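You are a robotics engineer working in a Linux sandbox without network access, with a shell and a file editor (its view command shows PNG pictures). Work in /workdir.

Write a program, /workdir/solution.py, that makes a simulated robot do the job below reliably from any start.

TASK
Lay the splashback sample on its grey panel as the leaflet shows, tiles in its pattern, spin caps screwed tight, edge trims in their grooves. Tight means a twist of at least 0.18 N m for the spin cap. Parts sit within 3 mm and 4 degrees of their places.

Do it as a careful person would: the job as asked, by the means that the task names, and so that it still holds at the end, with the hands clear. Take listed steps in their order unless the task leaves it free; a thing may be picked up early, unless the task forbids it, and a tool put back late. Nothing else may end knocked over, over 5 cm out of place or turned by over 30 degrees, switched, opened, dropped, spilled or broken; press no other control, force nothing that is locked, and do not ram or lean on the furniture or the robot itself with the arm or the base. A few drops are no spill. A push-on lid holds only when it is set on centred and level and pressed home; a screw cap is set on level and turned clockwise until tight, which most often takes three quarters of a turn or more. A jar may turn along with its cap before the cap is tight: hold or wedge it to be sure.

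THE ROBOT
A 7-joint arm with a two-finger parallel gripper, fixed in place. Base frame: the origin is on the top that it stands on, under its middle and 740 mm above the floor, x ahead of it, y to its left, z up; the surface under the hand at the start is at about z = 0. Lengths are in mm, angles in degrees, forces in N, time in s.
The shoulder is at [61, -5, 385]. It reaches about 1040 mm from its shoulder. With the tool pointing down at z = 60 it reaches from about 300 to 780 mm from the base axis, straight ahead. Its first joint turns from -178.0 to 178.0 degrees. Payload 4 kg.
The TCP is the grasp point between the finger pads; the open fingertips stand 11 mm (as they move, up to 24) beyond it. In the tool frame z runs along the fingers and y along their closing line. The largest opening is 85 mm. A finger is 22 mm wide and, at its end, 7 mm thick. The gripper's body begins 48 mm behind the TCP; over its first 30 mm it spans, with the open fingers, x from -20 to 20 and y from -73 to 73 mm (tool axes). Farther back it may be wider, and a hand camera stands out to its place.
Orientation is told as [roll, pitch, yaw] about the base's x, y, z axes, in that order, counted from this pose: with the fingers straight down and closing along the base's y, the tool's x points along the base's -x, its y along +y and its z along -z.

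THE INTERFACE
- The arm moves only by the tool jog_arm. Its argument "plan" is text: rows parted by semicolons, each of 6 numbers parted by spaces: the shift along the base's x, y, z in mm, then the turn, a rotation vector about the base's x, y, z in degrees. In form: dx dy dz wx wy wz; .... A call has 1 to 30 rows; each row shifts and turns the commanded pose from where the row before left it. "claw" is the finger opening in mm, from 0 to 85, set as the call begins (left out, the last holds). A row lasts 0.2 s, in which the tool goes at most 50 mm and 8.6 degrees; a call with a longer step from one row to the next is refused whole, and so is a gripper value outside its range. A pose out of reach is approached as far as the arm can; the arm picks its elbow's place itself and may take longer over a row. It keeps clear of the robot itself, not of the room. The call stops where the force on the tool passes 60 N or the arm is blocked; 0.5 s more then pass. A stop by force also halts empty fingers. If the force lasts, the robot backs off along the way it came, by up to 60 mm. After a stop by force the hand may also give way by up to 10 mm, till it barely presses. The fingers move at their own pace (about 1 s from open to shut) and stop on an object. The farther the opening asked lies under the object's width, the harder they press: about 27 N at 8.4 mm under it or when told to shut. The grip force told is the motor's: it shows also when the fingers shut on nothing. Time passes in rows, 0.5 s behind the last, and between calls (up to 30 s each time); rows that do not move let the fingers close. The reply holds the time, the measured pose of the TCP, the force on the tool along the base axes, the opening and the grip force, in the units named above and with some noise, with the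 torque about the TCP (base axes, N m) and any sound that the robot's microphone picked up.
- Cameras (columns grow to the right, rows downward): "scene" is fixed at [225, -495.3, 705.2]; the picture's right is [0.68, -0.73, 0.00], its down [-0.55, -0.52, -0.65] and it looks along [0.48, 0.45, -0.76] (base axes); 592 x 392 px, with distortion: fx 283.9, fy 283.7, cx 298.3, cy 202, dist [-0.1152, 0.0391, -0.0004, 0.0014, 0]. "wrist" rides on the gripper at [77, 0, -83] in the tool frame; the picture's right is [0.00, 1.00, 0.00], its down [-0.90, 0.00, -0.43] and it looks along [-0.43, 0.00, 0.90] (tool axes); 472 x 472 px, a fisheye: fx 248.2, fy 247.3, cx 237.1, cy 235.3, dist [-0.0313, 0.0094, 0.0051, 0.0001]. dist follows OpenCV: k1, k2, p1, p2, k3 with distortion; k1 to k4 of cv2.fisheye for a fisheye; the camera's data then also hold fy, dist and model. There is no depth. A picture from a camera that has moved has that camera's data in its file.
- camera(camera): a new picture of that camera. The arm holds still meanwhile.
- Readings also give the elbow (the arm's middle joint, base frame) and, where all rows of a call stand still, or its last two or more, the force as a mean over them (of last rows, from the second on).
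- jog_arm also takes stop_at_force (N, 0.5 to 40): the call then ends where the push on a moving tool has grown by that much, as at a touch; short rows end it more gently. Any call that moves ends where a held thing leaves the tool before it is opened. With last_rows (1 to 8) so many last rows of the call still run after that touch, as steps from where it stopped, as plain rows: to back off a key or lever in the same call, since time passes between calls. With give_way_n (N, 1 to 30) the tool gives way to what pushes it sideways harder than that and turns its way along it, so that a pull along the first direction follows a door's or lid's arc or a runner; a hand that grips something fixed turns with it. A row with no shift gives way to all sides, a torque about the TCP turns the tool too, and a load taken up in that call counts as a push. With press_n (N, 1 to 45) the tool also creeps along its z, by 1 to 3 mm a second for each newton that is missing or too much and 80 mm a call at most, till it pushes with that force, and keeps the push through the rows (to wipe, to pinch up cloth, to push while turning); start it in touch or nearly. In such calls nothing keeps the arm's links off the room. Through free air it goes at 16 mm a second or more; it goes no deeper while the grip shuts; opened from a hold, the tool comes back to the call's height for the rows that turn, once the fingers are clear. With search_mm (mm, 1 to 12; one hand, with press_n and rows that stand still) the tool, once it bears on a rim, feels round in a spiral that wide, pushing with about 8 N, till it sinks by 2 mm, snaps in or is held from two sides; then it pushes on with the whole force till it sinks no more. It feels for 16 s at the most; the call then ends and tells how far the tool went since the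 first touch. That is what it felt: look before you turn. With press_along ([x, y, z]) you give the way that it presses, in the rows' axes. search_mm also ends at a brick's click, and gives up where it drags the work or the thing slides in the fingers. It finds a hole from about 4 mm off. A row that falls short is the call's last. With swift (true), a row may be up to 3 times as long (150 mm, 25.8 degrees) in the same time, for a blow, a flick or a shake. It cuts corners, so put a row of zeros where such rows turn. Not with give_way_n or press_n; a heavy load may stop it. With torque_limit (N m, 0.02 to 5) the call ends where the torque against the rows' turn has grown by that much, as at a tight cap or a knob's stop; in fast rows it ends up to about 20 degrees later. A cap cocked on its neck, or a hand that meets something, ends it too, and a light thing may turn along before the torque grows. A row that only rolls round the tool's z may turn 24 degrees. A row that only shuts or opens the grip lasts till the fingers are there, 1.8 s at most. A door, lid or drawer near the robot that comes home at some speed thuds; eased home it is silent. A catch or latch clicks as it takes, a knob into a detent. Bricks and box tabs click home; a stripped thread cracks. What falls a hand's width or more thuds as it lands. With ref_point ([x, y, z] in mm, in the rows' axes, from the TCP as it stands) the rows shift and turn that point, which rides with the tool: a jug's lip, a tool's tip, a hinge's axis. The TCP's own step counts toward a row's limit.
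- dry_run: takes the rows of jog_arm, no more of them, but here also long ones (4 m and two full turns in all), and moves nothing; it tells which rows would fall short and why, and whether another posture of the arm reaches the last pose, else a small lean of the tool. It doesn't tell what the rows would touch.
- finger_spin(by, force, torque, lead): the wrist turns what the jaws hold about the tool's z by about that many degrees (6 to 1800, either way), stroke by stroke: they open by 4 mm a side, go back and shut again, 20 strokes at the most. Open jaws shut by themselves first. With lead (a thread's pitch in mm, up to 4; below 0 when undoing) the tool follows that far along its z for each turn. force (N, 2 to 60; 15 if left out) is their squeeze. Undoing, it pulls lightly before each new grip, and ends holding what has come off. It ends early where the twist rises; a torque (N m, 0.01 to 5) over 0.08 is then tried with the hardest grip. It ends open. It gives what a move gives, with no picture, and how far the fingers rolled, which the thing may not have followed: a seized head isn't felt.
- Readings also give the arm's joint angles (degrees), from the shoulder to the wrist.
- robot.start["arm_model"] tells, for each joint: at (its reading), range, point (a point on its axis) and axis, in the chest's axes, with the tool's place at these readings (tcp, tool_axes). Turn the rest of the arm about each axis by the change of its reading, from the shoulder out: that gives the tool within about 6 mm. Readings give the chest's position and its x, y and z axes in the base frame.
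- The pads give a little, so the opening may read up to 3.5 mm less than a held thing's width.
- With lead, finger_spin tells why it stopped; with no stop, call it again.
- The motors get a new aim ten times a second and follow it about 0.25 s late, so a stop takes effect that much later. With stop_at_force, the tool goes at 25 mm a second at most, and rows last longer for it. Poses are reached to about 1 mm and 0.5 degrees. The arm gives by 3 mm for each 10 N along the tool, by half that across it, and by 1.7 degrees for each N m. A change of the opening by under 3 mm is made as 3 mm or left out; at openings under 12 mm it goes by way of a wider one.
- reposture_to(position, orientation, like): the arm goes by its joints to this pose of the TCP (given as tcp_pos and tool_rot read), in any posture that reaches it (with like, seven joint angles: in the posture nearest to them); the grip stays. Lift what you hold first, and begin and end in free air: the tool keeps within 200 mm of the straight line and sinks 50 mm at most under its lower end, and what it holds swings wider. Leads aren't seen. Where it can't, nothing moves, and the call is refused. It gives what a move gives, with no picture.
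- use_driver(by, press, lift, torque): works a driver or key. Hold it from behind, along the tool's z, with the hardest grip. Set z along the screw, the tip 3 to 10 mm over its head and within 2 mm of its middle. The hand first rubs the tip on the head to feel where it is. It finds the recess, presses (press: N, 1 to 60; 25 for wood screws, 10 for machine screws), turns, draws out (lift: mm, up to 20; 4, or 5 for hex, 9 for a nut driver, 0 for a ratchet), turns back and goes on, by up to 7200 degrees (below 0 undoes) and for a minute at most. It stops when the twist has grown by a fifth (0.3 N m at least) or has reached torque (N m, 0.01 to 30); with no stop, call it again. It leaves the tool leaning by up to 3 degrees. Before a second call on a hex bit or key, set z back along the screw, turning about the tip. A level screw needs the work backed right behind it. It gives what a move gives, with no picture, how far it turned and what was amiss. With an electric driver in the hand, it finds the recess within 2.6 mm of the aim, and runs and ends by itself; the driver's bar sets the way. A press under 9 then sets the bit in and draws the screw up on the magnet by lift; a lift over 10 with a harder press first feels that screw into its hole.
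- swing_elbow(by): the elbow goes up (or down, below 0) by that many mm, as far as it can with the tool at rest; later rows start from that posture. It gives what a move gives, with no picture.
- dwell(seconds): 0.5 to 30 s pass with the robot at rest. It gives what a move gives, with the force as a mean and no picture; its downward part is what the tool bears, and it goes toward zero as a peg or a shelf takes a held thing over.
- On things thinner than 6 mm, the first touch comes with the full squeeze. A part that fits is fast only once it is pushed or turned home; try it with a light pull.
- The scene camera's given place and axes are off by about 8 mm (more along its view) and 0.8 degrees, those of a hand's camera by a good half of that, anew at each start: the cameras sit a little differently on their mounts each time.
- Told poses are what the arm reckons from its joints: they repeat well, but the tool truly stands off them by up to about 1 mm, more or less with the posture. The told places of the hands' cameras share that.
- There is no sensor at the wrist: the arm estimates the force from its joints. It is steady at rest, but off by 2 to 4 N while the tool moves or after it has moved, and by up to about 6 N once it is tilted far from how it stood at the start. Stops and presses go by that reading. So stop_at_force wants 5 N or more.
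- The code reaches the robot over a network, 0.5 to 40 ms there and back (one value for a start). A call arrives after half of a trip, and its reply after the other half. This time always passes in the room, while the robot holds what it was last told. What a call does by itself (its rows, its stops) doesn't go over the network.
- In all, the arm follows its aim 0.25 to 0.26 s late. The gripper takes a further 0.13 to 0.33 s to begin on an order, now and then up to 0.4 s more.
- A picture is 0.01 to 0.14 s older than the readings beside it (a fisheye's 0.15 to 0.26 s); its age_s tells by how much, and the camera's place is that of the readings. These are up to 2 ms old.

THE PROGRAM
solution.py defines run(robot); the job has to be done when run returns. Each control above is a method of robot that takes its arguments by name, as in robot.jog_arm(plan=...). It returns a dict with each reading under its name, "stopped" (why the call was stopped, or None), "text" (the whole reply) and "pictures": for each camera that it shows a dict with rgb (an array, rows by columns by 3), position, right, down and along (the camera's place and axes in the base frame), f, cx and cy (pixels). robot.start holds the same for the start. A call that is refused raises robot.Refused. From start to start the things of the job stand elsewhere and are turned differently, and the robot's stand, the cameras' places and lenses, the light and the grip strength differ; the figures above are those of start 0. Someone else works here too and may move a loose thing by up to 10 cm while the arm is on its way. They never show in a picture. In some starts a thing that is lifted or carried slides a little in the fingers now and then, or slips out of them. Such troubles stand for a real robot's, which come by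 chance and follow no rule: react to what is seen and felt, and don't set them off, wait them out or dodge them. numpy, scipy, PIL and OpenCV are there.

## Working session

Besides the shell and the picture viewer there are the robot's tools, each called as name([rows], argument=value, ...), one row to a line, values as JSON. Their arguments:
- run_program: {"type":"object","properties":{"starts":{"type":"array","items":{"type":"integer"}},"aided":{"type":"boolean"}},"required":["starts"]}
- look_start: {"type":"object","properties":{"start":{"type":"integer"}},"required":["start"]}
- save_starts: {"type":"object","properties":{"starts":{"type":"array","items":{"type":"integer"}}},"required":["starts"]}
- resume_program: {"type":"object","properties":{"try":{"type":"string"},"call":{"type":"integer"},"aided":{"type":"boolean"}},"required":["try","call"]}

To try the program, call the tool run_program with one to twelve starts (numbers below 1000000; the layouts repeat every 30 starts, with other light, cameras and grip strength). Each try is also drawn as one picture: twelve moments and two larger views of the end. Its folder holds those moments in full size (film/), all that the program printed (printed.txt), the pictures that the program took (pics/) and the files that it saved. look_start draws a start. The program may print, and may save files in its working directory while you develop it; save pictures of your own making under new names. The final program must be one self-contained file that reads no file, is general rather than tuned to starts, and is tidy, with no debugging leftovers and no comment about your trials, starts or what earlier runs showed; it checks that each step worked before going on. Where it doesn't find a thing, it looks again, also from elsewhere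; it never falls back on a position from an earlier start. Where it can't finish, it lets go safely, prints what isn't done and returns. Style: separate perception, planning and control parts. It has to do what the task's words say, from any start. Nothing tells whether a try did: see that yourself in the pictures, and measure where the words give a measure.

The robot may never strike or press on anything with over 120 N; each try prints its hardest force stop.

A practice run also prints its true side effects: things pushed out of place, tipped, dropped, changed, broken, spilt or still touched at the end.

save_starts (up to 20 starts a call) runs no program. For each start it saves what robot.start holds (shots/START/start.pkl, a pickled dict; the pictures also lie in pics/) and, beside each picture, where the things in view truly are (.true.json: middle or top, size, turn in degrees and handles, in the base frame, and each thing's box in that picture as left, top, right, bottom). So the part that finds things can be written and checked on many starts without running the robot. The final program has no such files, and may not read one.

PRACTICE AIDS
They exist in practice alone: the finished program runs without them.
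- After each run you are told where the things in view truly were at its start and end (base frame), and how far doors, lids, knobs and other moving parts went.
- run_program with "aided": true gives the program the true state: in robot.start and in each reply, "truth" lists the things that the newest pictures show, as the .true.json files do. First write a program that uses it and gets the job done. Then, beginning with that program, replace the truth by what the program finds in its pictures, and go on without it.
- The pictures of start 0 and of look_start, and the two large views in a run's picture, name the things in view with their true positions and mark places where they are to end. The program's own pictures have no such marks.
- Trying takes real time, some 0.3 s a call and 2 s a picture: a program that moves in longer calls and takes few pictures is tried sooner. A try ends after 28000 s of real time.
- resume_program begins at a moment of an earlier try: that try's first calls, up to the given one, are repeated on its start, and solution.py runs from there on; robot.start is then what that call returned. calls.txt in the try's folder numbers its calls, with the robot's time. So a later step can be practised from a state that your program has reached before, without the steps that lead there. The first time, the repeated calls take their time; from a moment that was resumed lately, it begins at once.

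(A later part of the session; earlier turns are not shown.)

run_program(starts=[27,29])

```text
start 27: the program ran to its end; ended at 337 s after 235 calls; force stops 0; side effects: none; picture: runs/009_start27/film.png
truly, at the start (base frame, mm): cement backer panel middle [332.0, 169.0, 12.0], turned -45.0 degrees; green splashback tile middle [-98.0, 405.0, 10.0], turned -9.0 degrees; cream splashback tile middle [47.0, 323.0, 14.0], turned 45.0 degrees; blue splashback tile middle [106.0, 264.0, 14.0], turned 45.0 degrees; cream splashback tile middle [127.0, 403.0, 14.0], turned 45.0 degrees; blue splashback tile middle [186.0, 344.0, 14.0], turned 45.0 degrees; green splashback tile middle [32.0, 442.0, 14.0], turned 102.0 degrees; blue splashback tile middle [266.0, 424.0, 14.0], turned 45.0 degrees; green splashback tile middle [114.0, 570.0, 12.0], turned 149.0 degrees; cream splashback tile middle [207.0, 483.0, 14.0], turned 45.0 degrees; spacer post middle [463.0, -126.0, 31.0], turned -126.0 degrees; spacer post middle [621.0, 80.0, 31.0], turned -86.0 degrees; spacer post middle [733.0, -19.0, 31.0], turned -48.0 degrees; spacer post middle [595.0, -15.0, 31.0], turned 7.0 degrees; short edge trim middle [611.0, -128.0, 23.0], turned 44.0 degrees; short edge trim middle [650.0, -25.0, 23.0], turned 44.0 degrees
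truly, at the end (base frame, mm): cement backer panel middle [332.0, 169.0, 12.0], turned -45.0 degrees; green splashback tile middle [-98.0, 405.0, 10.0], turned -9.0 degrees; cream splashback tile middle [47.0, 323.0, 14.0], turned 45.0 degrees; blue splashback tile middle [106.0, 264.0, 14.0], turned 45.0 degrees; cream splashback tile middle [127.0, 403.0, 14.0], turned 45.0 degrees; blue splashback tile middle [333.0, 169.0, 29.0], turned -44.0 degrees; green splashback tile middle [32.0, 442.0, 14.0], turned 102.0 degrees; blue splashback tile middle [266.0, 424.0, 14.0], turned 45.0 degrees; green splashback tile middle [114.0, 570.0, 12.0], turned 149.0 degrees; cream splashback tile middle [206.0, 482.0, 14.0], turned 44.0 degrees; spacer post middle [388.0, 151.0, 40.0], turned -45.0 degrees; spacer post middle [314.0, 224.0, 40.0], turned -44.0 degrees; spacer post middle [351.0, 113.0, 40.0], turned -45.0 degrees; spacer post middle [277.0, 186.0, 43.0], turned 136.0 degrees; long edge trim middle [655.0, -208.0, 9.0], turned -145.0 degrees; spin cap middle [303.0, -77.0, 12.0], turned 25.0 degrees

    job.fill(slot)
    ~~~~~~~~^^^^^^
  File "solution.py", line 1344, in fill
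    arm.travel([plan.place.posture])
    ~~~~~~~~~~^^^^^^^^^^^^^^^^^^^^^^
  File "solution.py", line 1228, in travel
    raise Trouble("the arm was stopped on its way")
<run_path>.Trouble: the arm was stopped on its way

start 29: the program ran to its end; ended at 267 s after 181 calls; force stops 0; side effects: none; picture: runs/009_start29/film.png
truly, at the start (base frame, mm): cement backer panel middle [425.0, 90.0, 12.0], turned -45.0 degrees; green splashback tile middle [-1.0, 293.0, 14.0], turned 157.0 degrees; cream splashback tile middle [118.0, 252.0, 14.0], turned 45.0 degrees; blue splashback tile middle [177.0, 194.0, 14.0], turned 45.0 degrees; cream splashback tile middle [198.0, 332.0, 14.0], turned 45.0 degrees; blue splashback tile middle [257.0, 274.0, 14.0], turned 45.0 degrees; green splashback tile middle [139.0, 391.0, 14.0], turned 45.0 degrees; blue splashback tile middle [337.0, 353.0, 14.0], turned 45.0 degrees; green splashback tile middle [242.0, 534.0, 13.0], turned -151.0 degrees; cream splashback tile middle [278.0, 412.0, 14.0], turned 45.0 degrees; spacer post middle [524.0, -205.0, 31.0], turned 24.0 degrees; spacer post middle [591.0, -205.0, 31.0], turned 36.0 degrees; spacer post middle [543.0, -134.0, 31.0], turned 6.0 degrees; spacer post middle [776.0, -151.0, 31.0], turned 4.0 degrees; short edge trim middle [669.0, -244.0, 23.0], turned 44.0 degrees; short edge trim middle [708.0, -141.0, 23.0], turned 44.0 degrees
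truly, at the end (base frame, mm): cement backer panel middle [425.0, 90.0, 12.0], turned -45.0 degrees; green splashback tile middle [-1.0, 293.0, 14.0], turned 157.0 degrees; cream splashback tile middle [118.0, 252.0, 14.0], turned 45.0 degrees; blue splashback tile middle [177.0, 194.0, 14.0], turned 45.0 degrees; cream splashback tile middle [198.0, 332.0, 14.0], turned 45.0 degrees; blue splashback tile middle [257.0, 274.0, 14.0], turned 45.0 degrees; green splashback tile middle [139.0, 391.0, 14.0], turned 45.0 degrees; blue splashback tile middle [337.0, 353.0, 14.0], turned 45.0 degrees; green splashback tile middle [242.0, 534.0, 13.0], turned -151.0 degrees; cream splashback tile middle [278.0, 412.0, 14.0], turned 45.0 degrees; spacer post middle [563.0, -252.0, 31.0], turned 26.0 degrees; spacer post middle [373.0, 107.0, 46.0], turned 46.0 degrees; spacer post middle [407.0, 146.0, 40.0], turned 46.0 degrees; spacer post middle [443.0, 35.0, 40.0], turned 45.0 degrees; short edge trim middle [669.0, -244.0, 23.0], turned 44.0 degrees; short edge trim middle [708.0, -141.0, 23.0], turned 44.0 degrees
   job.fill(slot)
    ~~~~~~~~^^^^^^
  File "solution.py", line 1341, in fill
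    part = min(((plan.cost, n, part) for n, (plan, part) in enumerate(plans) if plan))[2]
           ~~~^^^^^^^^^^^^^^^^^^^^^^^^^^^^^^^^^^^^^^^^^^^^^^^^^^^^^^^^^^^^^^^^^^^^^^^^
ValueError: min() iterable argument is empty
```

```bash
cd /workdir && wc -l src/*.py && cat mk.sh && cat e2.py
```

```text
   90 src/a_head.py
  242 src/b_shapes.py
  100 src/c_cam.py
   95 src/d_fit.py
  113 src/e_find.py
  196 src/f_room.py
   69 src/k_kin.py
   74 src/l_route.py
  169 src/m_grasp.py
   94 src/p_arm.py
  131 src/r_job.py
   35 src/x_exp.py
 1408 total
#!/bin/bash
cd /workdir; cat src/[a-w]_*.py src/x_exp.py $1 > solution.py; python3 -c "import ast;ast.parse(open('solution.py').read())"
def run(robot):
    job=Job(robot)
    try:
        TAG[0]='high'; job.find_work(); TAG[0]='cal'; job.calibrate(); TAG[0]='survey'; job.survey()
        for slot in job.slots:
            TAG[0]=slot.name; SNAPS[slot.name]=snap(job); trace('=====',slot.name,NCALL[0])
            job.fill(slot)
    except Exception: traceback.print_exc(file=OUT); print(traceback.format_exc()[-300:])
    dump(job)
```

```bash
cd /workdir && cat src/a_head.py src/b_shapes.py src/c_cam.py
```

```text
"""Lay the splashback sample: posts, three rows of tiles, spin caps, edge trims.

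Lengths are in mm, angles in degrees, poses are 4 x 4 matrices in the base frame.
The file has five parts: geometry, perception, planning, control and the job itself.
"""
import collections
import functools
import itertools

import cv2
import numpy as np
from scipy import ndimage
from scipy.optimize import linear_sum_assignment
from scipy.spatial.transform import Rotation

# ======================================================================== geometry

X, Y, Z = np.eye(3)
TOOL_DOWN = np.diag([-1.0, 1.0, -1.0])


def unit(v):
    v = np.asarray(v, float)
    return v / (np.linalg.norm(v, axis=-1, keepdims=True) + 1e-12)


def turn(axis, degrees=1.0):
    """Rotation matrix for the rotation vector axis * degrees."""
    return Rotation.from_rotvec(np.asarray(axis, float) * degrees, degrees=True).as_matrix()


def turn_vector(R):
    return Rotation.from_matrix(R).as_rotvec(degrees=True)


def pose(p=(0, 0, 0), R=np.eye(3)):
    T = np.eye(4)
    T[:3, :3], T[:3, 3] = R, p
    return T


def flat_pose(x, y, z, yaw):
    return pose((x, y, z), turn(Z, yaw))


def inverse(T):
    return pose(-T[:3, :3].T @ T[:3, 3], T[:3, :3].T)


def apply(T, points):
    return np.asarray(points, float) @ T[:3, :3].T + T[:3, 3]


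def shifted(T, d):
    """The pose moved along the base axes."""
    return pose(T[:3, 3] + d, T[:3, :3])


def yaw_of(T):
    return np.degrees(np.arctan2(T[1, 0], T[0, 0]))


def tilt_of(T):
    return np.degrees(np.arccos(np.clip(T[2, 2], -1, 1)))


def difference(A, B):
    """Shift and rotation vector, in base axes, that take pose A to pose B."""
    return np.r_[B[:3, 3] - A[:3, 3], turn_vector(B[:3, :3] @ A[:3, :3].T)]


def apart(A, B):
    """Distance and angle between two poses."""
    d = difference(A, B)
    return np.linalg.norm(d[:3]), np.linalg.norm(d[3:])


def between(A, B, share):
    d = difference(A, B) * share
    return pose(A[:3, 3] + d[:3], turn(d[3:]) @ A[:3, :3])


def pointing_down(p, yaw):
    return pose(p, turn(Z, yaw) @ TOOL_DOWN)


def fingertip(gap):
    """How far the fingertips stand beyond the TCP; they swing forward as they shut."""
    return np.sqrt(57.15 ** 2 - (gap / 2 - 5.3) ** 2) - 32.4


class Box:
    """A box: its pose and half its size."""
    CORNERS = np.array(list(itertools.product((-1, 1), repeat=3)), float)

    def __init__(self, T, half):
        self.T, self.half = T, np.array(half, float)
        reach = np.abs(T[:3, :3]) @ self.half
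        self.low, self.high = T[:3, 3] - reach, T[:3, 3] + reach

    @staticmethod
    def span(x, y, z):
        ends = np.array([x, y, z], float)
        return Box(pose(ends.mean(1)), np.abs(ends[:, 1] - ends[:, 0]) / 2)

    @staticmethod
    def bar(a, b, width, thickness):
        """A bar between two points (y, z) of the plane x = 0."""
        d = np.subtract(b, a)
        R = turn(X, -np.degrees(np.arctan2(d[0], d[1])))
        return Box(pose(np.r_[0, np.add(a, b) / 2], R), (width / 2, thickness / 2, np.hypot(*d) / 2 + thickness / 2))

    def moved(self, T):
        return Box(T @ self.T, self.half)

    def grown(self, margin):
        return Box(self.T, self.half + margin)

    def corners(self):
        return apply(self.T, self.CORNERS * self.half)

    def _grid(self, step, bounds):
        ticks = [np.linspace(-1, 1, int(np.ceil(2 * h / step)) + 1) for h in self.half]
        grid = np.stack(np.meshgrid(*ticks), -1).reshape(-1, 3)
        return apply(self.T, grid[np.sum(np.abs(grid) > 0.999, 1) >= bounds] * self.half)

    def outline(self, step):
        return self._grid(step, 2)

    def surface(self, step):
        return self._grid(step, 1)

    def distance(self, points):
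        """Signed distance of the points from the box."""
        d = np.abs((points - self.T[:3, 3]) @ self.T[:3, :3]) - self.half
        return np.linalg.norm(np.maximum(d, 0), axis=-1) + np.minimum(d.max(-1), 0)

    def hides(self, points, eye):
        """Whether the box lies between the eye and each point."""
        local, eye = apply(inverse(self.T), points), apply(inverse(self.T), eye)
        half, ray = self.half - 0.15, eye - local + 1e-9
        a, b = (-half - local) / ray, (half - local) / ray
        return np.maximum(np.minimum(a, b).max(1), 0) < np.minimum(np.maximum(a, b).min(1), 1)


def clearance(points, boxes, enough=30.0):
    """The least distance of the points from the table and the boxes, or `enough` if it is more."""
    least = min(enough, points[:, 2].min())
    low, high = points.min(0), points.max(0)
    for box in boxes:
        margin = max(least, 0)
        if np.all(box.low - margin < high) and np.all(box.high + margin > low):
            near = points[points[:, 2] < box.high[2] + margin]
            least = min(least, box.distance(near).min(initial=least))
    return least


CAMERA = np.array([77.0, 0.0, -83.0])     # the hand's camera, in the tool frame


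@functools.lru_cache(None)
def hand_boxes(gap):
    """The hand in the tool frame: pads, finger links, body, then the three things fixed to the wrist."""
    tip, y = fingertip(gap), gap / 2
    knuckle = np.array([y + 7.4, tip - 50])
    crank = np.array([65.0 + 3 * (85 - gap) / 85, -92 + 0.27 * (85 - gap)])
    boxes = []
    for s in (1, -1):
        mirror = np.array([s, 1])
        boxes += [Box.span((-11, 11), (s * y, s * (y + 7.3)), (tip - 38, tip)),
                  Box.span((-8, 8), (s * (y + 7), s * (y + 13.5)), (tip - 45, tip - 9)),
                  Box.bar(mirror * knuckle, mirror * (knuckle + [18, -7]), 30, 15),
                  Box.bar(mirror * knuckle, mirror * [12.7, -83], 39, 13),
                  Box.bar(mirror * (knuckle + [18, -7]), mirror * crank, 36, 14)]
    return boxes + [Box.span((-30, 30), (-43, 43), (-100, -68)), Box.span((-39, 39), (-45, 45), (-175, -84)),
                    Box.span((38, 104), (-24, 24), (-122, -72)), Box.span((-60, -38), (-30, 30), (-140, -82)),
                    Box.span((38, 92), (-48, 48), (-185, -135))]


class Shape:
    """A rigid thing: boxes for its bulk, and points on the edges that a camera can see.

    Each edge point has a direction along the edge, the normals of its two faces, and a
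    direction in which the picture gets brighter (zero if that is not known).
    """

    def __init__(self, name, boxes, step=2.0):
        self.name, self.boxes, self.step = name, boxes, step
        self.hiders = boxes
        self.edges = np.zeros((0, 5, 3))
        self.rounded = np.zeros(0, bool)
        self.beyond = np.zeros((0, 3))      # points just off its ends, where its colour must stop

    def points(self):
        return np.concatenate([box.surface(5.0) for box in self.boxes])

    def middle(self):
        return (self.points.min(0) + self.points.max(0)) / 2

    def skin(self, T):
        """Points well inside the faces that look up when the thing lies at the pose T."""
        axis = np.argmax(np.abs(T[2, :3]))
        up, points = np.eye(3)[axis] * np.sign(T[2, axis]), []
        for box in self.boxes:
            inner = Box(box.T, np.maximum(box.half - 2.5, 0.01)).surface(max(4.0, box.half.max() / 6))
            height = inner @ up
            points.append(inner[height > height.max() - 0.1] + 2 * up)
        return apply(T, np.concatenate(points))

    def resting(self, R, x, y, floor):
        """The pose in which it is turned by R, with its middle over (x, y) and its lowest point on the floor."""
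        middle = R @ self.middle
        return pose((x - middle[0], y - middle[1], floor - np.min(self.points @ R[2])), R)

    def line(self, a, b, face=Z, other=Z, brighter=(0, 0, 0), rounded=False):
        a, b = np.array(a, float), np.array(b, float)
        count = max(1, int(round(np.linalg.norm(b - a) / self.step)))
        points = a + np.outer((np.arange(count) + 0.5) / count, b - a)
        rest = np.tile([unit(b - a), face, other, brighter], (count, 1, 1))
        self.edges = np.r_[self.edges, np.concatenate([points[:, None], rest], 1)]
        self.rounded = np.r_[self.rounded, np.full(count, rounded)]

    def rectangle(self, x, y, z, outside=0):
        """The outline of a flat mark; `outside` is 1 if its surroundings are brighter."""
        for s, u, v in zip((-1, 1), x, y):
            self.line((u, y[0], z), (u, y[1], z), brighter=outside * s * X)
            self.line((x[0], v, z), (x[1], v, z), brighter=outside * s * Y)

    def box_edges(self, box, keep=lambda middle: True):
        for axis, s, t in itertools.product(range(3), (-1, 1), (-1, 1)):
            along, u, v = np.roll(np.eye(3), -axis, 0)
            middle, reach = box.T[:3, 3] + (s * u + t * v) * box.half, along * box.half
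            if keep(middle):
                self.line(middle - reach, middle + reach, s * u, t * v)

    def visible(self, eye):
        """The edge points that show from the eye, which is given in the thing's frame."""
        sight = unit(eye - self.edges[:, 0])
        a, b = np.sum(sight * self.edges[:, 2], 1), np.sum(sight * self.edges[:, 3], 1)
        edges = self.edges[np.where(self.rounded, a * b < 0, np.maximum(a, b) > 0.12)]
        for box in self.hiders:
            edges = edges[~box.hides(edges[:, 0], eye)]
        return edges


# The panel's frame lies in its top face: x along it, y from the worktop edge to the leaflet.
# A part's frame lies in the middle of its underside, with z up and x along its length.
PANEL_TOP, TRAY_TOP, POCKET, POCKET_DEPTH = 24.0, 9.0, 27.0, 4.0
PITCH = np.array([104.0, 54.0])
POCKETS = [PITCH * (i, j) / 2 for j in (1, -1) for i in (-1, 1)]
GROOVE_X, GROOVE_Y, GROOVE_WIDTH = 161.0, 86.0, 4.5
POST_HEIGHT, TILE_HEIGHT, CAP_HEIGHT, TRIM_HEIGHT, TONGUE = 43.0, 10.0, 22.0, 25.0, 6.0
SHEET = pose(R=turn(X, 60))         # the leaflet's face, from the middle of its foot


def panel_shape():
    shape = Shape("panel", [Box.span((-175, 175), (-105, 105), (-PANEL_TOP, 0))], 3.0)
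    ends = np.array([-0.5, 0.5])
    for x, y in POCKETS:
        shape.rectangle(x + POCKET * ends, y + POCKET * ends, 0, 1)
    for x in (-GROOVE_X, GROOVE_X):
        shape.rectangle(x + GROOVE_WIDTH * ends, (-68, 68), 0, 1)
    shape.rectangle((-141, 141), GROOVE_Y + GROOVE_WIDTH * ends, 0, 1)
    shape.rectangle((-55, 55), (-102.5, -88), 0)
    return shape


def leaflet_shape():
    shape = Shape("leaflet", [], 10.0)
    shape.rectangle((-214.5, 214.5), (0, 305), 0)
    shape.step = 3.0
    shape.rectangle((45, 161), (13, 82.5), 0, 1)
    shape.edges = shape.edges @ SHEET[:3, :3].T
    return shape


def post_shape():
    base, arm, tip, half, neck = Box.span((-13, 13), (-13, 13), (0, 4)), 7.0, 5.6, 1.5, POST_HEIGHT - 2.5
    shape = Shape("post", [base, Box.span((-arm, arm), (-half, half), (4, POST_HEIGHT)),
                           Box.span((-half, half), (-arm, arm), (4, POST_HEIGHT))], 1.2)
    shape.hiders = [base] + [Box(box.T, box.half - np.where(box.half > 2, 1.0, 0)) for box in shape.boxes[1:]]
    shape.box_edges(base)
    for u, v in ((X, Y), (Y, X), (-X, Y), (-Y, X)):
        top = Z * POST_HEIGHT
        shape.line(u * tip - v * half + top, u * tip + v * half + top, Z, Z, -u)
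        for side in (v, -v):
            shape.line((u + side) * half + top, u * tip + side * half + top, Z, Z, -side)
            shape.line(u * arm + side * half + Z * 4, u * arm + side * half + Z * neck, u, side)
    return shape


def cap_shape():
    shape = Shape("cap", [Box(flat_pose(0, 0, CAP_HEIGHT / 2, yaw), (13.2, 4.6, CAP_HEIGHT / 2)) for yaw in (0, 45, 90, 135)], 3.0)
    shape.hiders = []
    count = 32
    for angle in np.arange(count) * 360 / count:
        out, before, after = (turn(Z, angle + k * 180 / count) @ X for k in (0, -1, 1))
        side = np.cross(Z, out)
        for up, z in ((Z, CAP_HEIGHT), (-Z, 0)):
            shape.line(out * 13.8 - side + Z * z, out * 13.8 + side + Z * z, up, out)
            shape.line(out * 8 - side + Z * z, out * 8 + side + Z * z, up, up, out)
        shape.line(out * 14, out * 14 + Z * CAP_HEIGHT, before, after, rounded=True)
    return shape


def tile_shape():
    shape = Shape("tile", [Box.span((-50, 50), (-25, 25), (0, TILE_HEIGHT))], 2.5)
    shape.box_edges(shape.boxes[0])
    return shape


def trim_shape(name, length, tongue):
    shape = Shape(name, [Box.span((-length / 2, length / 2), (-6, 6), (TONGUE, TRIM_HEIGHT)),
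                         Box.span((-tongue / 2, tongue / 2), (-2, 2), (0, TONGUE))], 2.5)
    shape.box_edges(shape.boxes[0])
    shape.box_edges(shape.boxes[1], lambda middle: middle[2] < TONGUE - 1)
    shape.beyond = np.array([(s * (length / 2 + d), 0, 20) for s in (-1, 1) for d in (7, 12, 17)])
    return shape


def tray_shape(racks):
    shape = Shape("tray", [Box.span((-114.5, 114.5), (-167.5, 167.5), (0, TRAY_TOP))], 4.0)
    shape.box_edges(shape.boxes[0], lambda middle: middle[2] > TRAY_TOP - 1)
    shape.boxes += [Box.span((x - 7.5, x + 7.5), y, (TRAY_TOP, TRAY_TOP + 7.5)) for x, y in racks]
    return shape


PANEL, LEAFLET, POST, CAP, TILE = panel_shape(), leaflet_shape(), post_shape(), cap_shape(), tile_shape()
SHORT_TRIM, LONG_TRIM = trim_shape("short trim", 156, 136), trim_shape("long trim", 300, 280)
TILE_TRAY, PARTS_TRAY = tray_shape([]), tray_shape([(7, (-10, 110)), (52, (-110, 10)), (97, (-130, 130))])

# ====================================================================== perception

PAINTS = {"grey": (-0.01, 0.01), "cream": (0.03, -0.085), "wood": (0.10, -0.17), "brown": (0.12, -0.07),
          "blue": (-0.33, 0.33), "green": (-0.45, -0.16), "red": (0.70, -0.30)}     # chroma against the grey panel


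def chroma(tone):
    """Log red and log blue over green."""
    return tone[..., [0, 2]] - tone[..., [1]]


class Optics:
    """What is learnt about the hand's camera: its error on its bracket, and the chroma that it gives to grey."""

    def __init__(self):
        self.mount, self.grey = np.eye(4), np.zeros(2)


class View:
    """A picture of the hand's fisheye camera."""

    def __init__(self, picture, tool, gap, optics):
        u, _, v = np.linalg.svd(np.array([picture["right"], picture["down"], picture["along"]], float).T)
        self.told, self.tool, self.gap, self.optics = pose(picture["position"], u @ v), tool, gap, optics
        self.focal = np.array([picture["f"], picture["fy"]])
        self.centre = np.array([picture["cx"], picture["cy"]])
        self.lens = np.r_[np.array(picture["dist"], float)[::-1], 1.0]
        self.rgb = np.asarray(picture["rgb"], np.float32)
        self.tone = np.log(cv2.GaussianBlur(self.rgb, (0, 0), 0.6) + 12)
        self.clear = self._clear_pixels()
        self.grain = self._grain()

    @property
    def pose(self):
        return self.told @ self.optics.mount

    def pixels(self, local):
        """Pixels of points given in the camera's frame."""
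        r = np.hypot(local[..., 0], local[..., 1]) + 1e-9
        angle = np.minimum(np.arctan2(r, local[..., 2]), 1.5)
        return local[..., :2] * (angle * np.polyval(self.lens, angle ** 2) / r)[..., None] * self.focal + self.centre

    def project(self, points):
        return self.pixels(apply(inverse(self.pose), points))

    def rays(self, pixels):
        m = (np.asarray(pixels, float) - self.centre) / self.focal
        angle = bent = np.linalg.norm(m, axis=-1) + 1e-9
        for _ in range(6):
            angle = bent / np.polyval(self.lens, angle ** 2)
        return np.concatenate([m * (np.sin(angle) / bent)[..., None], np.cos(angle)[..., None]], -1) @ self.pose[:3, :3].T

    def shows(self, points):
        """For each point, whether it is in the picture and not behind the hand."""
        return sample(self.clear, self.project(points)) > 0.99

    def paints(self):
        """For each paint a mask of the pixels whose colour is nearest to it."""
        tone = cv2.GaussianBlur(self.tone, (0, 0), 0.9)
        nearest = np.linalg.norm((chroma(tone) - self.optics.grey)[:, :, None] - list(PAINTS.values()), axis=3).argmin(2)
        masks = {paint: np.float32(nearest == k) * self.clear for k, paint in enumerate(PAINTS)}
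        usual = np.median(tone[self.clear > 0, 1])
        masks["grey"] *= tone[..., 1] > usual - 0.6
        masks["cream"] *= tone[..., 1] > usual - 0.25
        return masks

    def ground(self, pixels, height):
        """Where the rays through the pixels meet the level plane at that height."""
        rays, eye = self.rays(pixels), self.pose[:3, 3]
        return eye + rays * ((height - eye[2]) / np.minimum(rays[..., 2], -0.05))[..., None]

    def _grain(self):
        """The direction of the edges, as a vector of twice its angle, with a length near 1 on a clear edge."""
        grey = self.tone.mean(2, keepdims=True)
        layers = np.dstack([grey, 1.7 * cv2.GaussianBlur(self.tone - grey, (0, 0), 0.8)])
        dx, dy = (cv2.Sobel(layers, -1, *d, scale=1 / 8) for d in ((1, 0), (0, 1)))
        moments = cv2.GaussianBlur(np.dstack([(dy * dy - dx * dx).sum(2), -2 * (dx * dy).sum(2), (dx * dx + dy * dy).sum(2)]), (0, 0), 1.0)
        return moments[..., :2] / (moments[..., 2:] + 0.035 ** 2) * self.clear[..., None]

    def _clear_pixels(self):
        """1 where the picture shows the room, 0 on the hand itself and outside the lens's circle."""
        clear = np.zeros(self.rgb.shape[:2], np.uint8)
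        cv2.circle(clear, tuple(int(c) for c in self.centre), 254, 1, -1)
        to_camera = inverse(self.pose) @ self.tool
        for box in hand_boxes(self.gap)[:-3]:
            outline = self.pixels(apply(to_camera, box.outline(4.0)))
            cv2.fillConvexPoly(clear, cv2.convexHull(np.round(outline).astype(np.int32)), 0)
        return cv2.erode(clear, np.ones((5, 5), np.uint8), borderValue=0).astype(np.float32)


def sample(image, pixels):
    """The image's values at the pixels (any shape ending in 2); 0 outside."""
    flat = np.asarray(pixels, np.float32).reshape(-1, 2)
    spare = -len(flat) % 512
    grid = np.r_[flat, np.zeros((spare, 2), np.float32)].reshape(-1, 512, 2)
    values = cv2.remap(image, grid, None, cv2.INTER_LINEAR).reshape(len(flat) + spare, -1)[:len(flat)]
    return values.reshape(pixels.shape[:-1] + image.shape[2:])
```

```bash
cd /workdir && cat src/d_fit.py src/e_find.py
```

```text
class Matches:
    """For one picture: where the edges of a shape were found, near where they were expected."""

    def __init__(self, view, shape, relative, reach, hiders=()):
        eye = inverse(relative)[:3, 3]
        edges = shape.visible(eye)
        for box in hiders:
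            edges = edges[~box.hides(edges[:, 0], eye)]
        at, ahead, aside = (view.pixels(apply(relative, edges[:, 0] + 0.2 * d)) for d in (0, edges[:, 1], edges[:, 4]))
        normal = unit(ahead - at) @ [[0, 1], [-1, 0]]
        offsets = np.arange(-reach - 1, reach + 1.01, 0.5)
        keep = sample(view.clear, at[:, None] + normal[:, None] * np.array([-1.5, 1.5])[:, None]).min(1, initial=1) > 0.99 \
            if len(edges) else np.zeros(0, bool)
        self.view, self.points, self.normal, at = view, edges[keep, 0], normal[keep], at[keep]
        self.weight = self.found = self.strength = np.zeros(len(at))
        if not len(at):
            return
        along = self.normal @ [[0, 1], [-1, 0]]
        line = at[:, None] + self.normal[:, None] * offsets[:, None]
        profile = sum(sample(view.tone, line + k * along[:, None]) for k in (-1, 0, 1)) / 3
        slope = profile[:, 2:] - profile[:, :-2]
        grey = slope.mean(2)
        contrast = np.sqrt(grey ** 2 + 3 * np.sum((slope - grey[..., None]) ** 2, 2))
        sign = np.sign(np.round(np.sum((aside[keep] - at) * self.normal, 1), 6))
        contrast *= grey * sign[:, None] >= 0
        left, mid, right = contrast[:, :-2], contrast[:, 1:-1], contrast[:, 2:]
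        nearness = np.exp(-(offsets[2:-2] / reach) ** 2)
        merit = np.sqrt(mid) * nearness * ((mid >= left) & (mid >= right) & (mid > 0.018))
        pick = np.arange(len(at)), merit.argmax(1)
        a, b, c = left[pick], mid[pick], right[pick]
        self.found = np.sum(at * self.normal, 1) + offsets[2:-2][pick[1]] + 0.25 * (a - c) / (a - 2 * b + c - 1e-9)
        self.strength = b * (merit[pick] > 0)
        self.weight = np.minimum(self.strength / 0.08, 1)

    def errors(self, relative):
        """How far, in pixels, each edge point lies off its match for this pose in the camera's frame."""
        return np.sum(self.view.pixels(apply(relative, self.points)) * self.normal, 1) - self.found


def adjust(shape, views, relatives, stiffness, reaches, hiders=()):
    """Find the numbers x for which the shape, at the camera-frame poses relatives(x), lies on its edges.

    `stiffness` holds each number near 0. Returns x, and the share of the edges that was found.
    """
    x, steps = np.zeros(len(stiffness)), np.eye(len(stiffness)) * 0.05
    for reach in reaches:
        matches = [Matches(view, shape, T, reach, hiders) for view, T in zip(views, relatives(x))]
        weight = np.concatenate([m.weight for m in matches])
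        if np.count_nonzero(weight) < 8:
            return x, 0.0

        def errors(x):
            return np.concatenate([m.errors(T) for m, T in zip(matches, relatives(x))])

        error = errors(x)
        J = np.stack([errors(x + step) - error for step in steps], 1) / 0.05
        for _ in range(4):
            w = weight / (1 + (error / (0.15 + 0.15 * reach)) ** 2)
            step = -np.linalg.solve(J.T @ (J * w[:, None]) + np.diag(np.add(stiffness, 0.05)), J.T @ (w * error) + stiffness * x)
            x, error = x + step, error + J @ step
    return x, float(np.sum(weight * np.exp(-(error / 0.8) ** 2)) / (len(weight) + 15))


def nudged(T, x):
    """The pose shifted by x[:3] and turned about its own origin by x[3:], in base axes."""
    return pose(T[:3, 3] + x[:3], turn(x[3:6]) @ T[:3, :3])


ANY_WAY, SLIDING = np.eye(6), np.eye(6)[[0, 1, 5]]


def fit(shape, T, views, free=ANY_WAY, reaches=(5, 3, 2, 1.5), stiffness=0.02, hiders=()):
    """The pose near T that matches the pictures best, moved only along the rows of `free`, and its score."""
    cameras = [inverse(view.pose) for view in views]
    local = [box.moved(inverse(T)) for box in hiders]

    def relatives(x):
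        moved = nudged(T, x @ free)
        return [camera @ moved for camera in cameras]

    x, score = adjust(shape, views, relatives, stiffness * np.ones(len(free)), reaches, local)
    return nudged(T, x @ free), score


def calibrate(views, panel):
    """The camera's error on its bracket and the panel's pose, from pictures of the bare panel."""
    mount = views[0].optics.mount

    def relatives(x):
        return [inverse(view.told @ nudged(mount, x)) @ nudged(panel, x[6:] @ SLIDING) for view in views]

    x, score = adjust(PANEL, views, relatives, np.full(9, 0.01), (6, 4, 3, 2, 1.5))
    return nudged(mount, x), nudged(panel, x[6:] @ SLIDING), score



def lattice(*ranges):
    return np.array(list(itertools.product(*ranges)), float)


def painted(shape, T, shifts, views, paint):
    """For each shift, the share of the shape's upper faces that shows the paint, less what shows it beyond its ends."""
    def share(points):
        pixels = [view.project(points + shifts[:, None]) for view in views]
        return sum(sample(view.paints[paint], at).sum(1) for view, at in zip(views, pixels)) \
            / (1 + sum(sample(view.clear, at).sum(1) for view, at in zip(views, pixels)))

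    return share(shape.skin(T)) - (0.3 * share(apply(T, shape.beyond)) if len(shape.beyond) else 0)


def search(shape, poses, shifts, views, keep=3, paint=None, points=60):
    """The few best of the given poses, each moved by the shift that lays its edges on those of the pictures."""
    results = []
    for T in poses:
        colour = painted(shape, T, shifts, views, paint) if paint else np.zeros(len(shifts))
        likely = colour >= colour.max() - 0.25
        total, seen = np.zeros(np.sum(likely)), 0.1 * points * len(views)
        for view in views:
            edges = shape.visible(apply(inverse(T), view.pose[:3, 3]))
            edges = edges[::len(edges) // points + 1]
            if len(edges):
                at = apply(T, edges[:, 0])
                dx, dy = unit(view.project(apply(T, edges[:, 0] + 0.2 * edges[:, 1])) - view.project(at)).T
                pixels = view.project(at + shifts[likely, None])
                total = total + np.einsum("snk,nk->s", sample(view.grain, pixels), np.c_[dx * dx - dy * dy, 2 * dx * dy])
                seen = seen + sample(view.clear, pixels).sum(1)
        merit = total / seen + 0.7 * colour[likely]
        results.append((merit.max(), shifted(T, shifts[likely][merit.argmax()])))
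    return [T for _, T in sorted(results, key=lambda result: -result[0])[:keep]]


def facing(views, point, count):
    """The nearest few pictures that show the point."""
    around = point + lattice((-12, 12), (-12, 12), [0])
    return sorted((view for view in views if view.shows(around).all()), key=lambda view: np.linalg.norm(view.pose[:3, 3] - point))[:count]


def best_fit(shape, guesses, views, **options):
    return max((fit(shape, T, views, **options) for T in guesses), key=lambda result: result[1], default=(None, 0.0))


def blobs(mask, least):
    """The pixels (column, row) of each patch of the mask that has at least so many."""
    labels, _ = ndimage.label(mask)
    found = [np.argwhere(labels[box] == n + 1)[:, ::-1] + (box[1].start, box[0].start)
             for n, box in enumerate(ndimage.find_objects(labels)) if labels[box].size >= least]
    return [pixels.astype(float) for pixels in found if len(pixels) >= least]


def main_axis(points):
    """Middle, heading and spreads (along, across) of points on a level plane."""
    spread, axes = np.linalg.eigh(np.cov(points[:, :2].T))
    return points.mean(0), np.degrees(np.arctan2(axes[1, 1], axes[0, 1])), np.sqrt(12 * np.abs(spread[::-1]))


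def find_panel(views):
    """The panel's pose and its score, starting from the yellow label on its near edge."""
    guesses = []
    for view in views:
        r, g, b = np.moveaxis(cv2.GaussianBlur(view.tone, (0, 0), 1.0), 2, 0)
        yellow = np.minimum(r, g + 0.15) - b
        stands_out = yellow - cv2.morphologyEx(yellow, cv2.MORPH_OPEN, np.ones((41, 41), np.uint8))
        for pixels in blobs(cv2.dilate(np.uint8((stands_out > 0.3) & (yellow > 0.5)), np.ones((3, 3))) * view.clear, 60):
            middle, heading, (length, width) = main_axis(view.ground(pixels, PANEL_TOP))
            if 50 < length < 160 and width < 35 and np.hypot(*middle[:2]) < 800:
                poses = [flat_pose(*middle, heading + turned) @ pose((0, 95, 0)) for turned in (-3, 0, 3, 177, 180, 183)]
                shifts = lattice(range(-24, 25, 4), (-4, 0, 4), [0]) @ turn(Z, heading).T
                guesses += search(PANEL, poses, shifts, [view], keep=1)
    guesses = [fit(PANEL, T, views, SLIDING, (9, 6, 4))[0] for T in guesses]
    return best_fit(PANEL, guesses, views, free=SLIDING, reaches=(4, 3, 2))


def find_leaflet(views, panel):
    """The pose of the leaflet's foot, which stands somewhere behind the panel, and its score."""
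    poses = [panel @ flat_pose(0, 0, -PANEL_TOP, yaw) for yaw in range(-20, 21, 2)]
    shifts = lattice(range(-140, 141, 5), range(100, 281, 4), [0]) @ panel[:3, :3].T
    return best_fit(LEAFLET, search(LEAFLET, poses, shifts, views, keep=4), views, free=SLIDING)


def find_tray(shape, views, leaflet, side):
    """The pose of the tray on that side (-1 is left) of the leaflet, and its score."""
    poses = [leaflet @ flat_pose(340 * side, -120, 0, yaw) for yaw in range(-12, 13)]
    shifts = lattice(range(-72, 73, 4), range(-72, 73, 4), [0]) @ leaflet[:3, :3].T
    views = facing(views, poses[0][:3, 3], 4)
    return best_fit(shape, search(shape, poses, shifts, views), views, free=SLIDING)


COLOURS = ("blue", "green", "cream")
PRINTED_CHROMA = np.array([[-0.30, 0.30], [-0.40, -0.17], [0.05, -0.13]])     # against the paper


def shade(views, points):
    """The median tone at the points, over all pictures that show them."""
    tones = np.concatenate([sample(view.tone, view.project(points))[view.shows(points)] for view in views])
    return np.median(tones, 0) if len(tones) else None


def read_pattern(views, leaflet):
    """The colour that the leaflet's view from above gives each tile, by (column, row); None if it is unclear."""
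    patch, cells = lattice((-8, -4, 0, 4, 8), (-3, 0, 3), [0]), list(itertools.product((-1, 0, 1), repeat=2))
    paper = shade(views, apply(leaflet @ SHEET, patch + (26, 45, 0)))
    tones = [shade(views, apply(leaflet @ SHEET, patch + (103 + 34.5 * i, 48 + 17.9 * j, 0))) for i, j in cells]
    if paper is None or any(tone is None for tone in tones):
        return None
    misfit = np.linalg.norm(chroma(np.array(tones) - paper)[:, None] - PRINTED_CHROMA, axis=2)
    chosen = linear_sum_assignment(np.repeat(misfit, 3, 1))[1] // 3
    return {cell: COLOURS[k] for cell, k in zip(cells, chosen)} if np.sum(chosen != misfit.argmin(1)) == 0 else None
```

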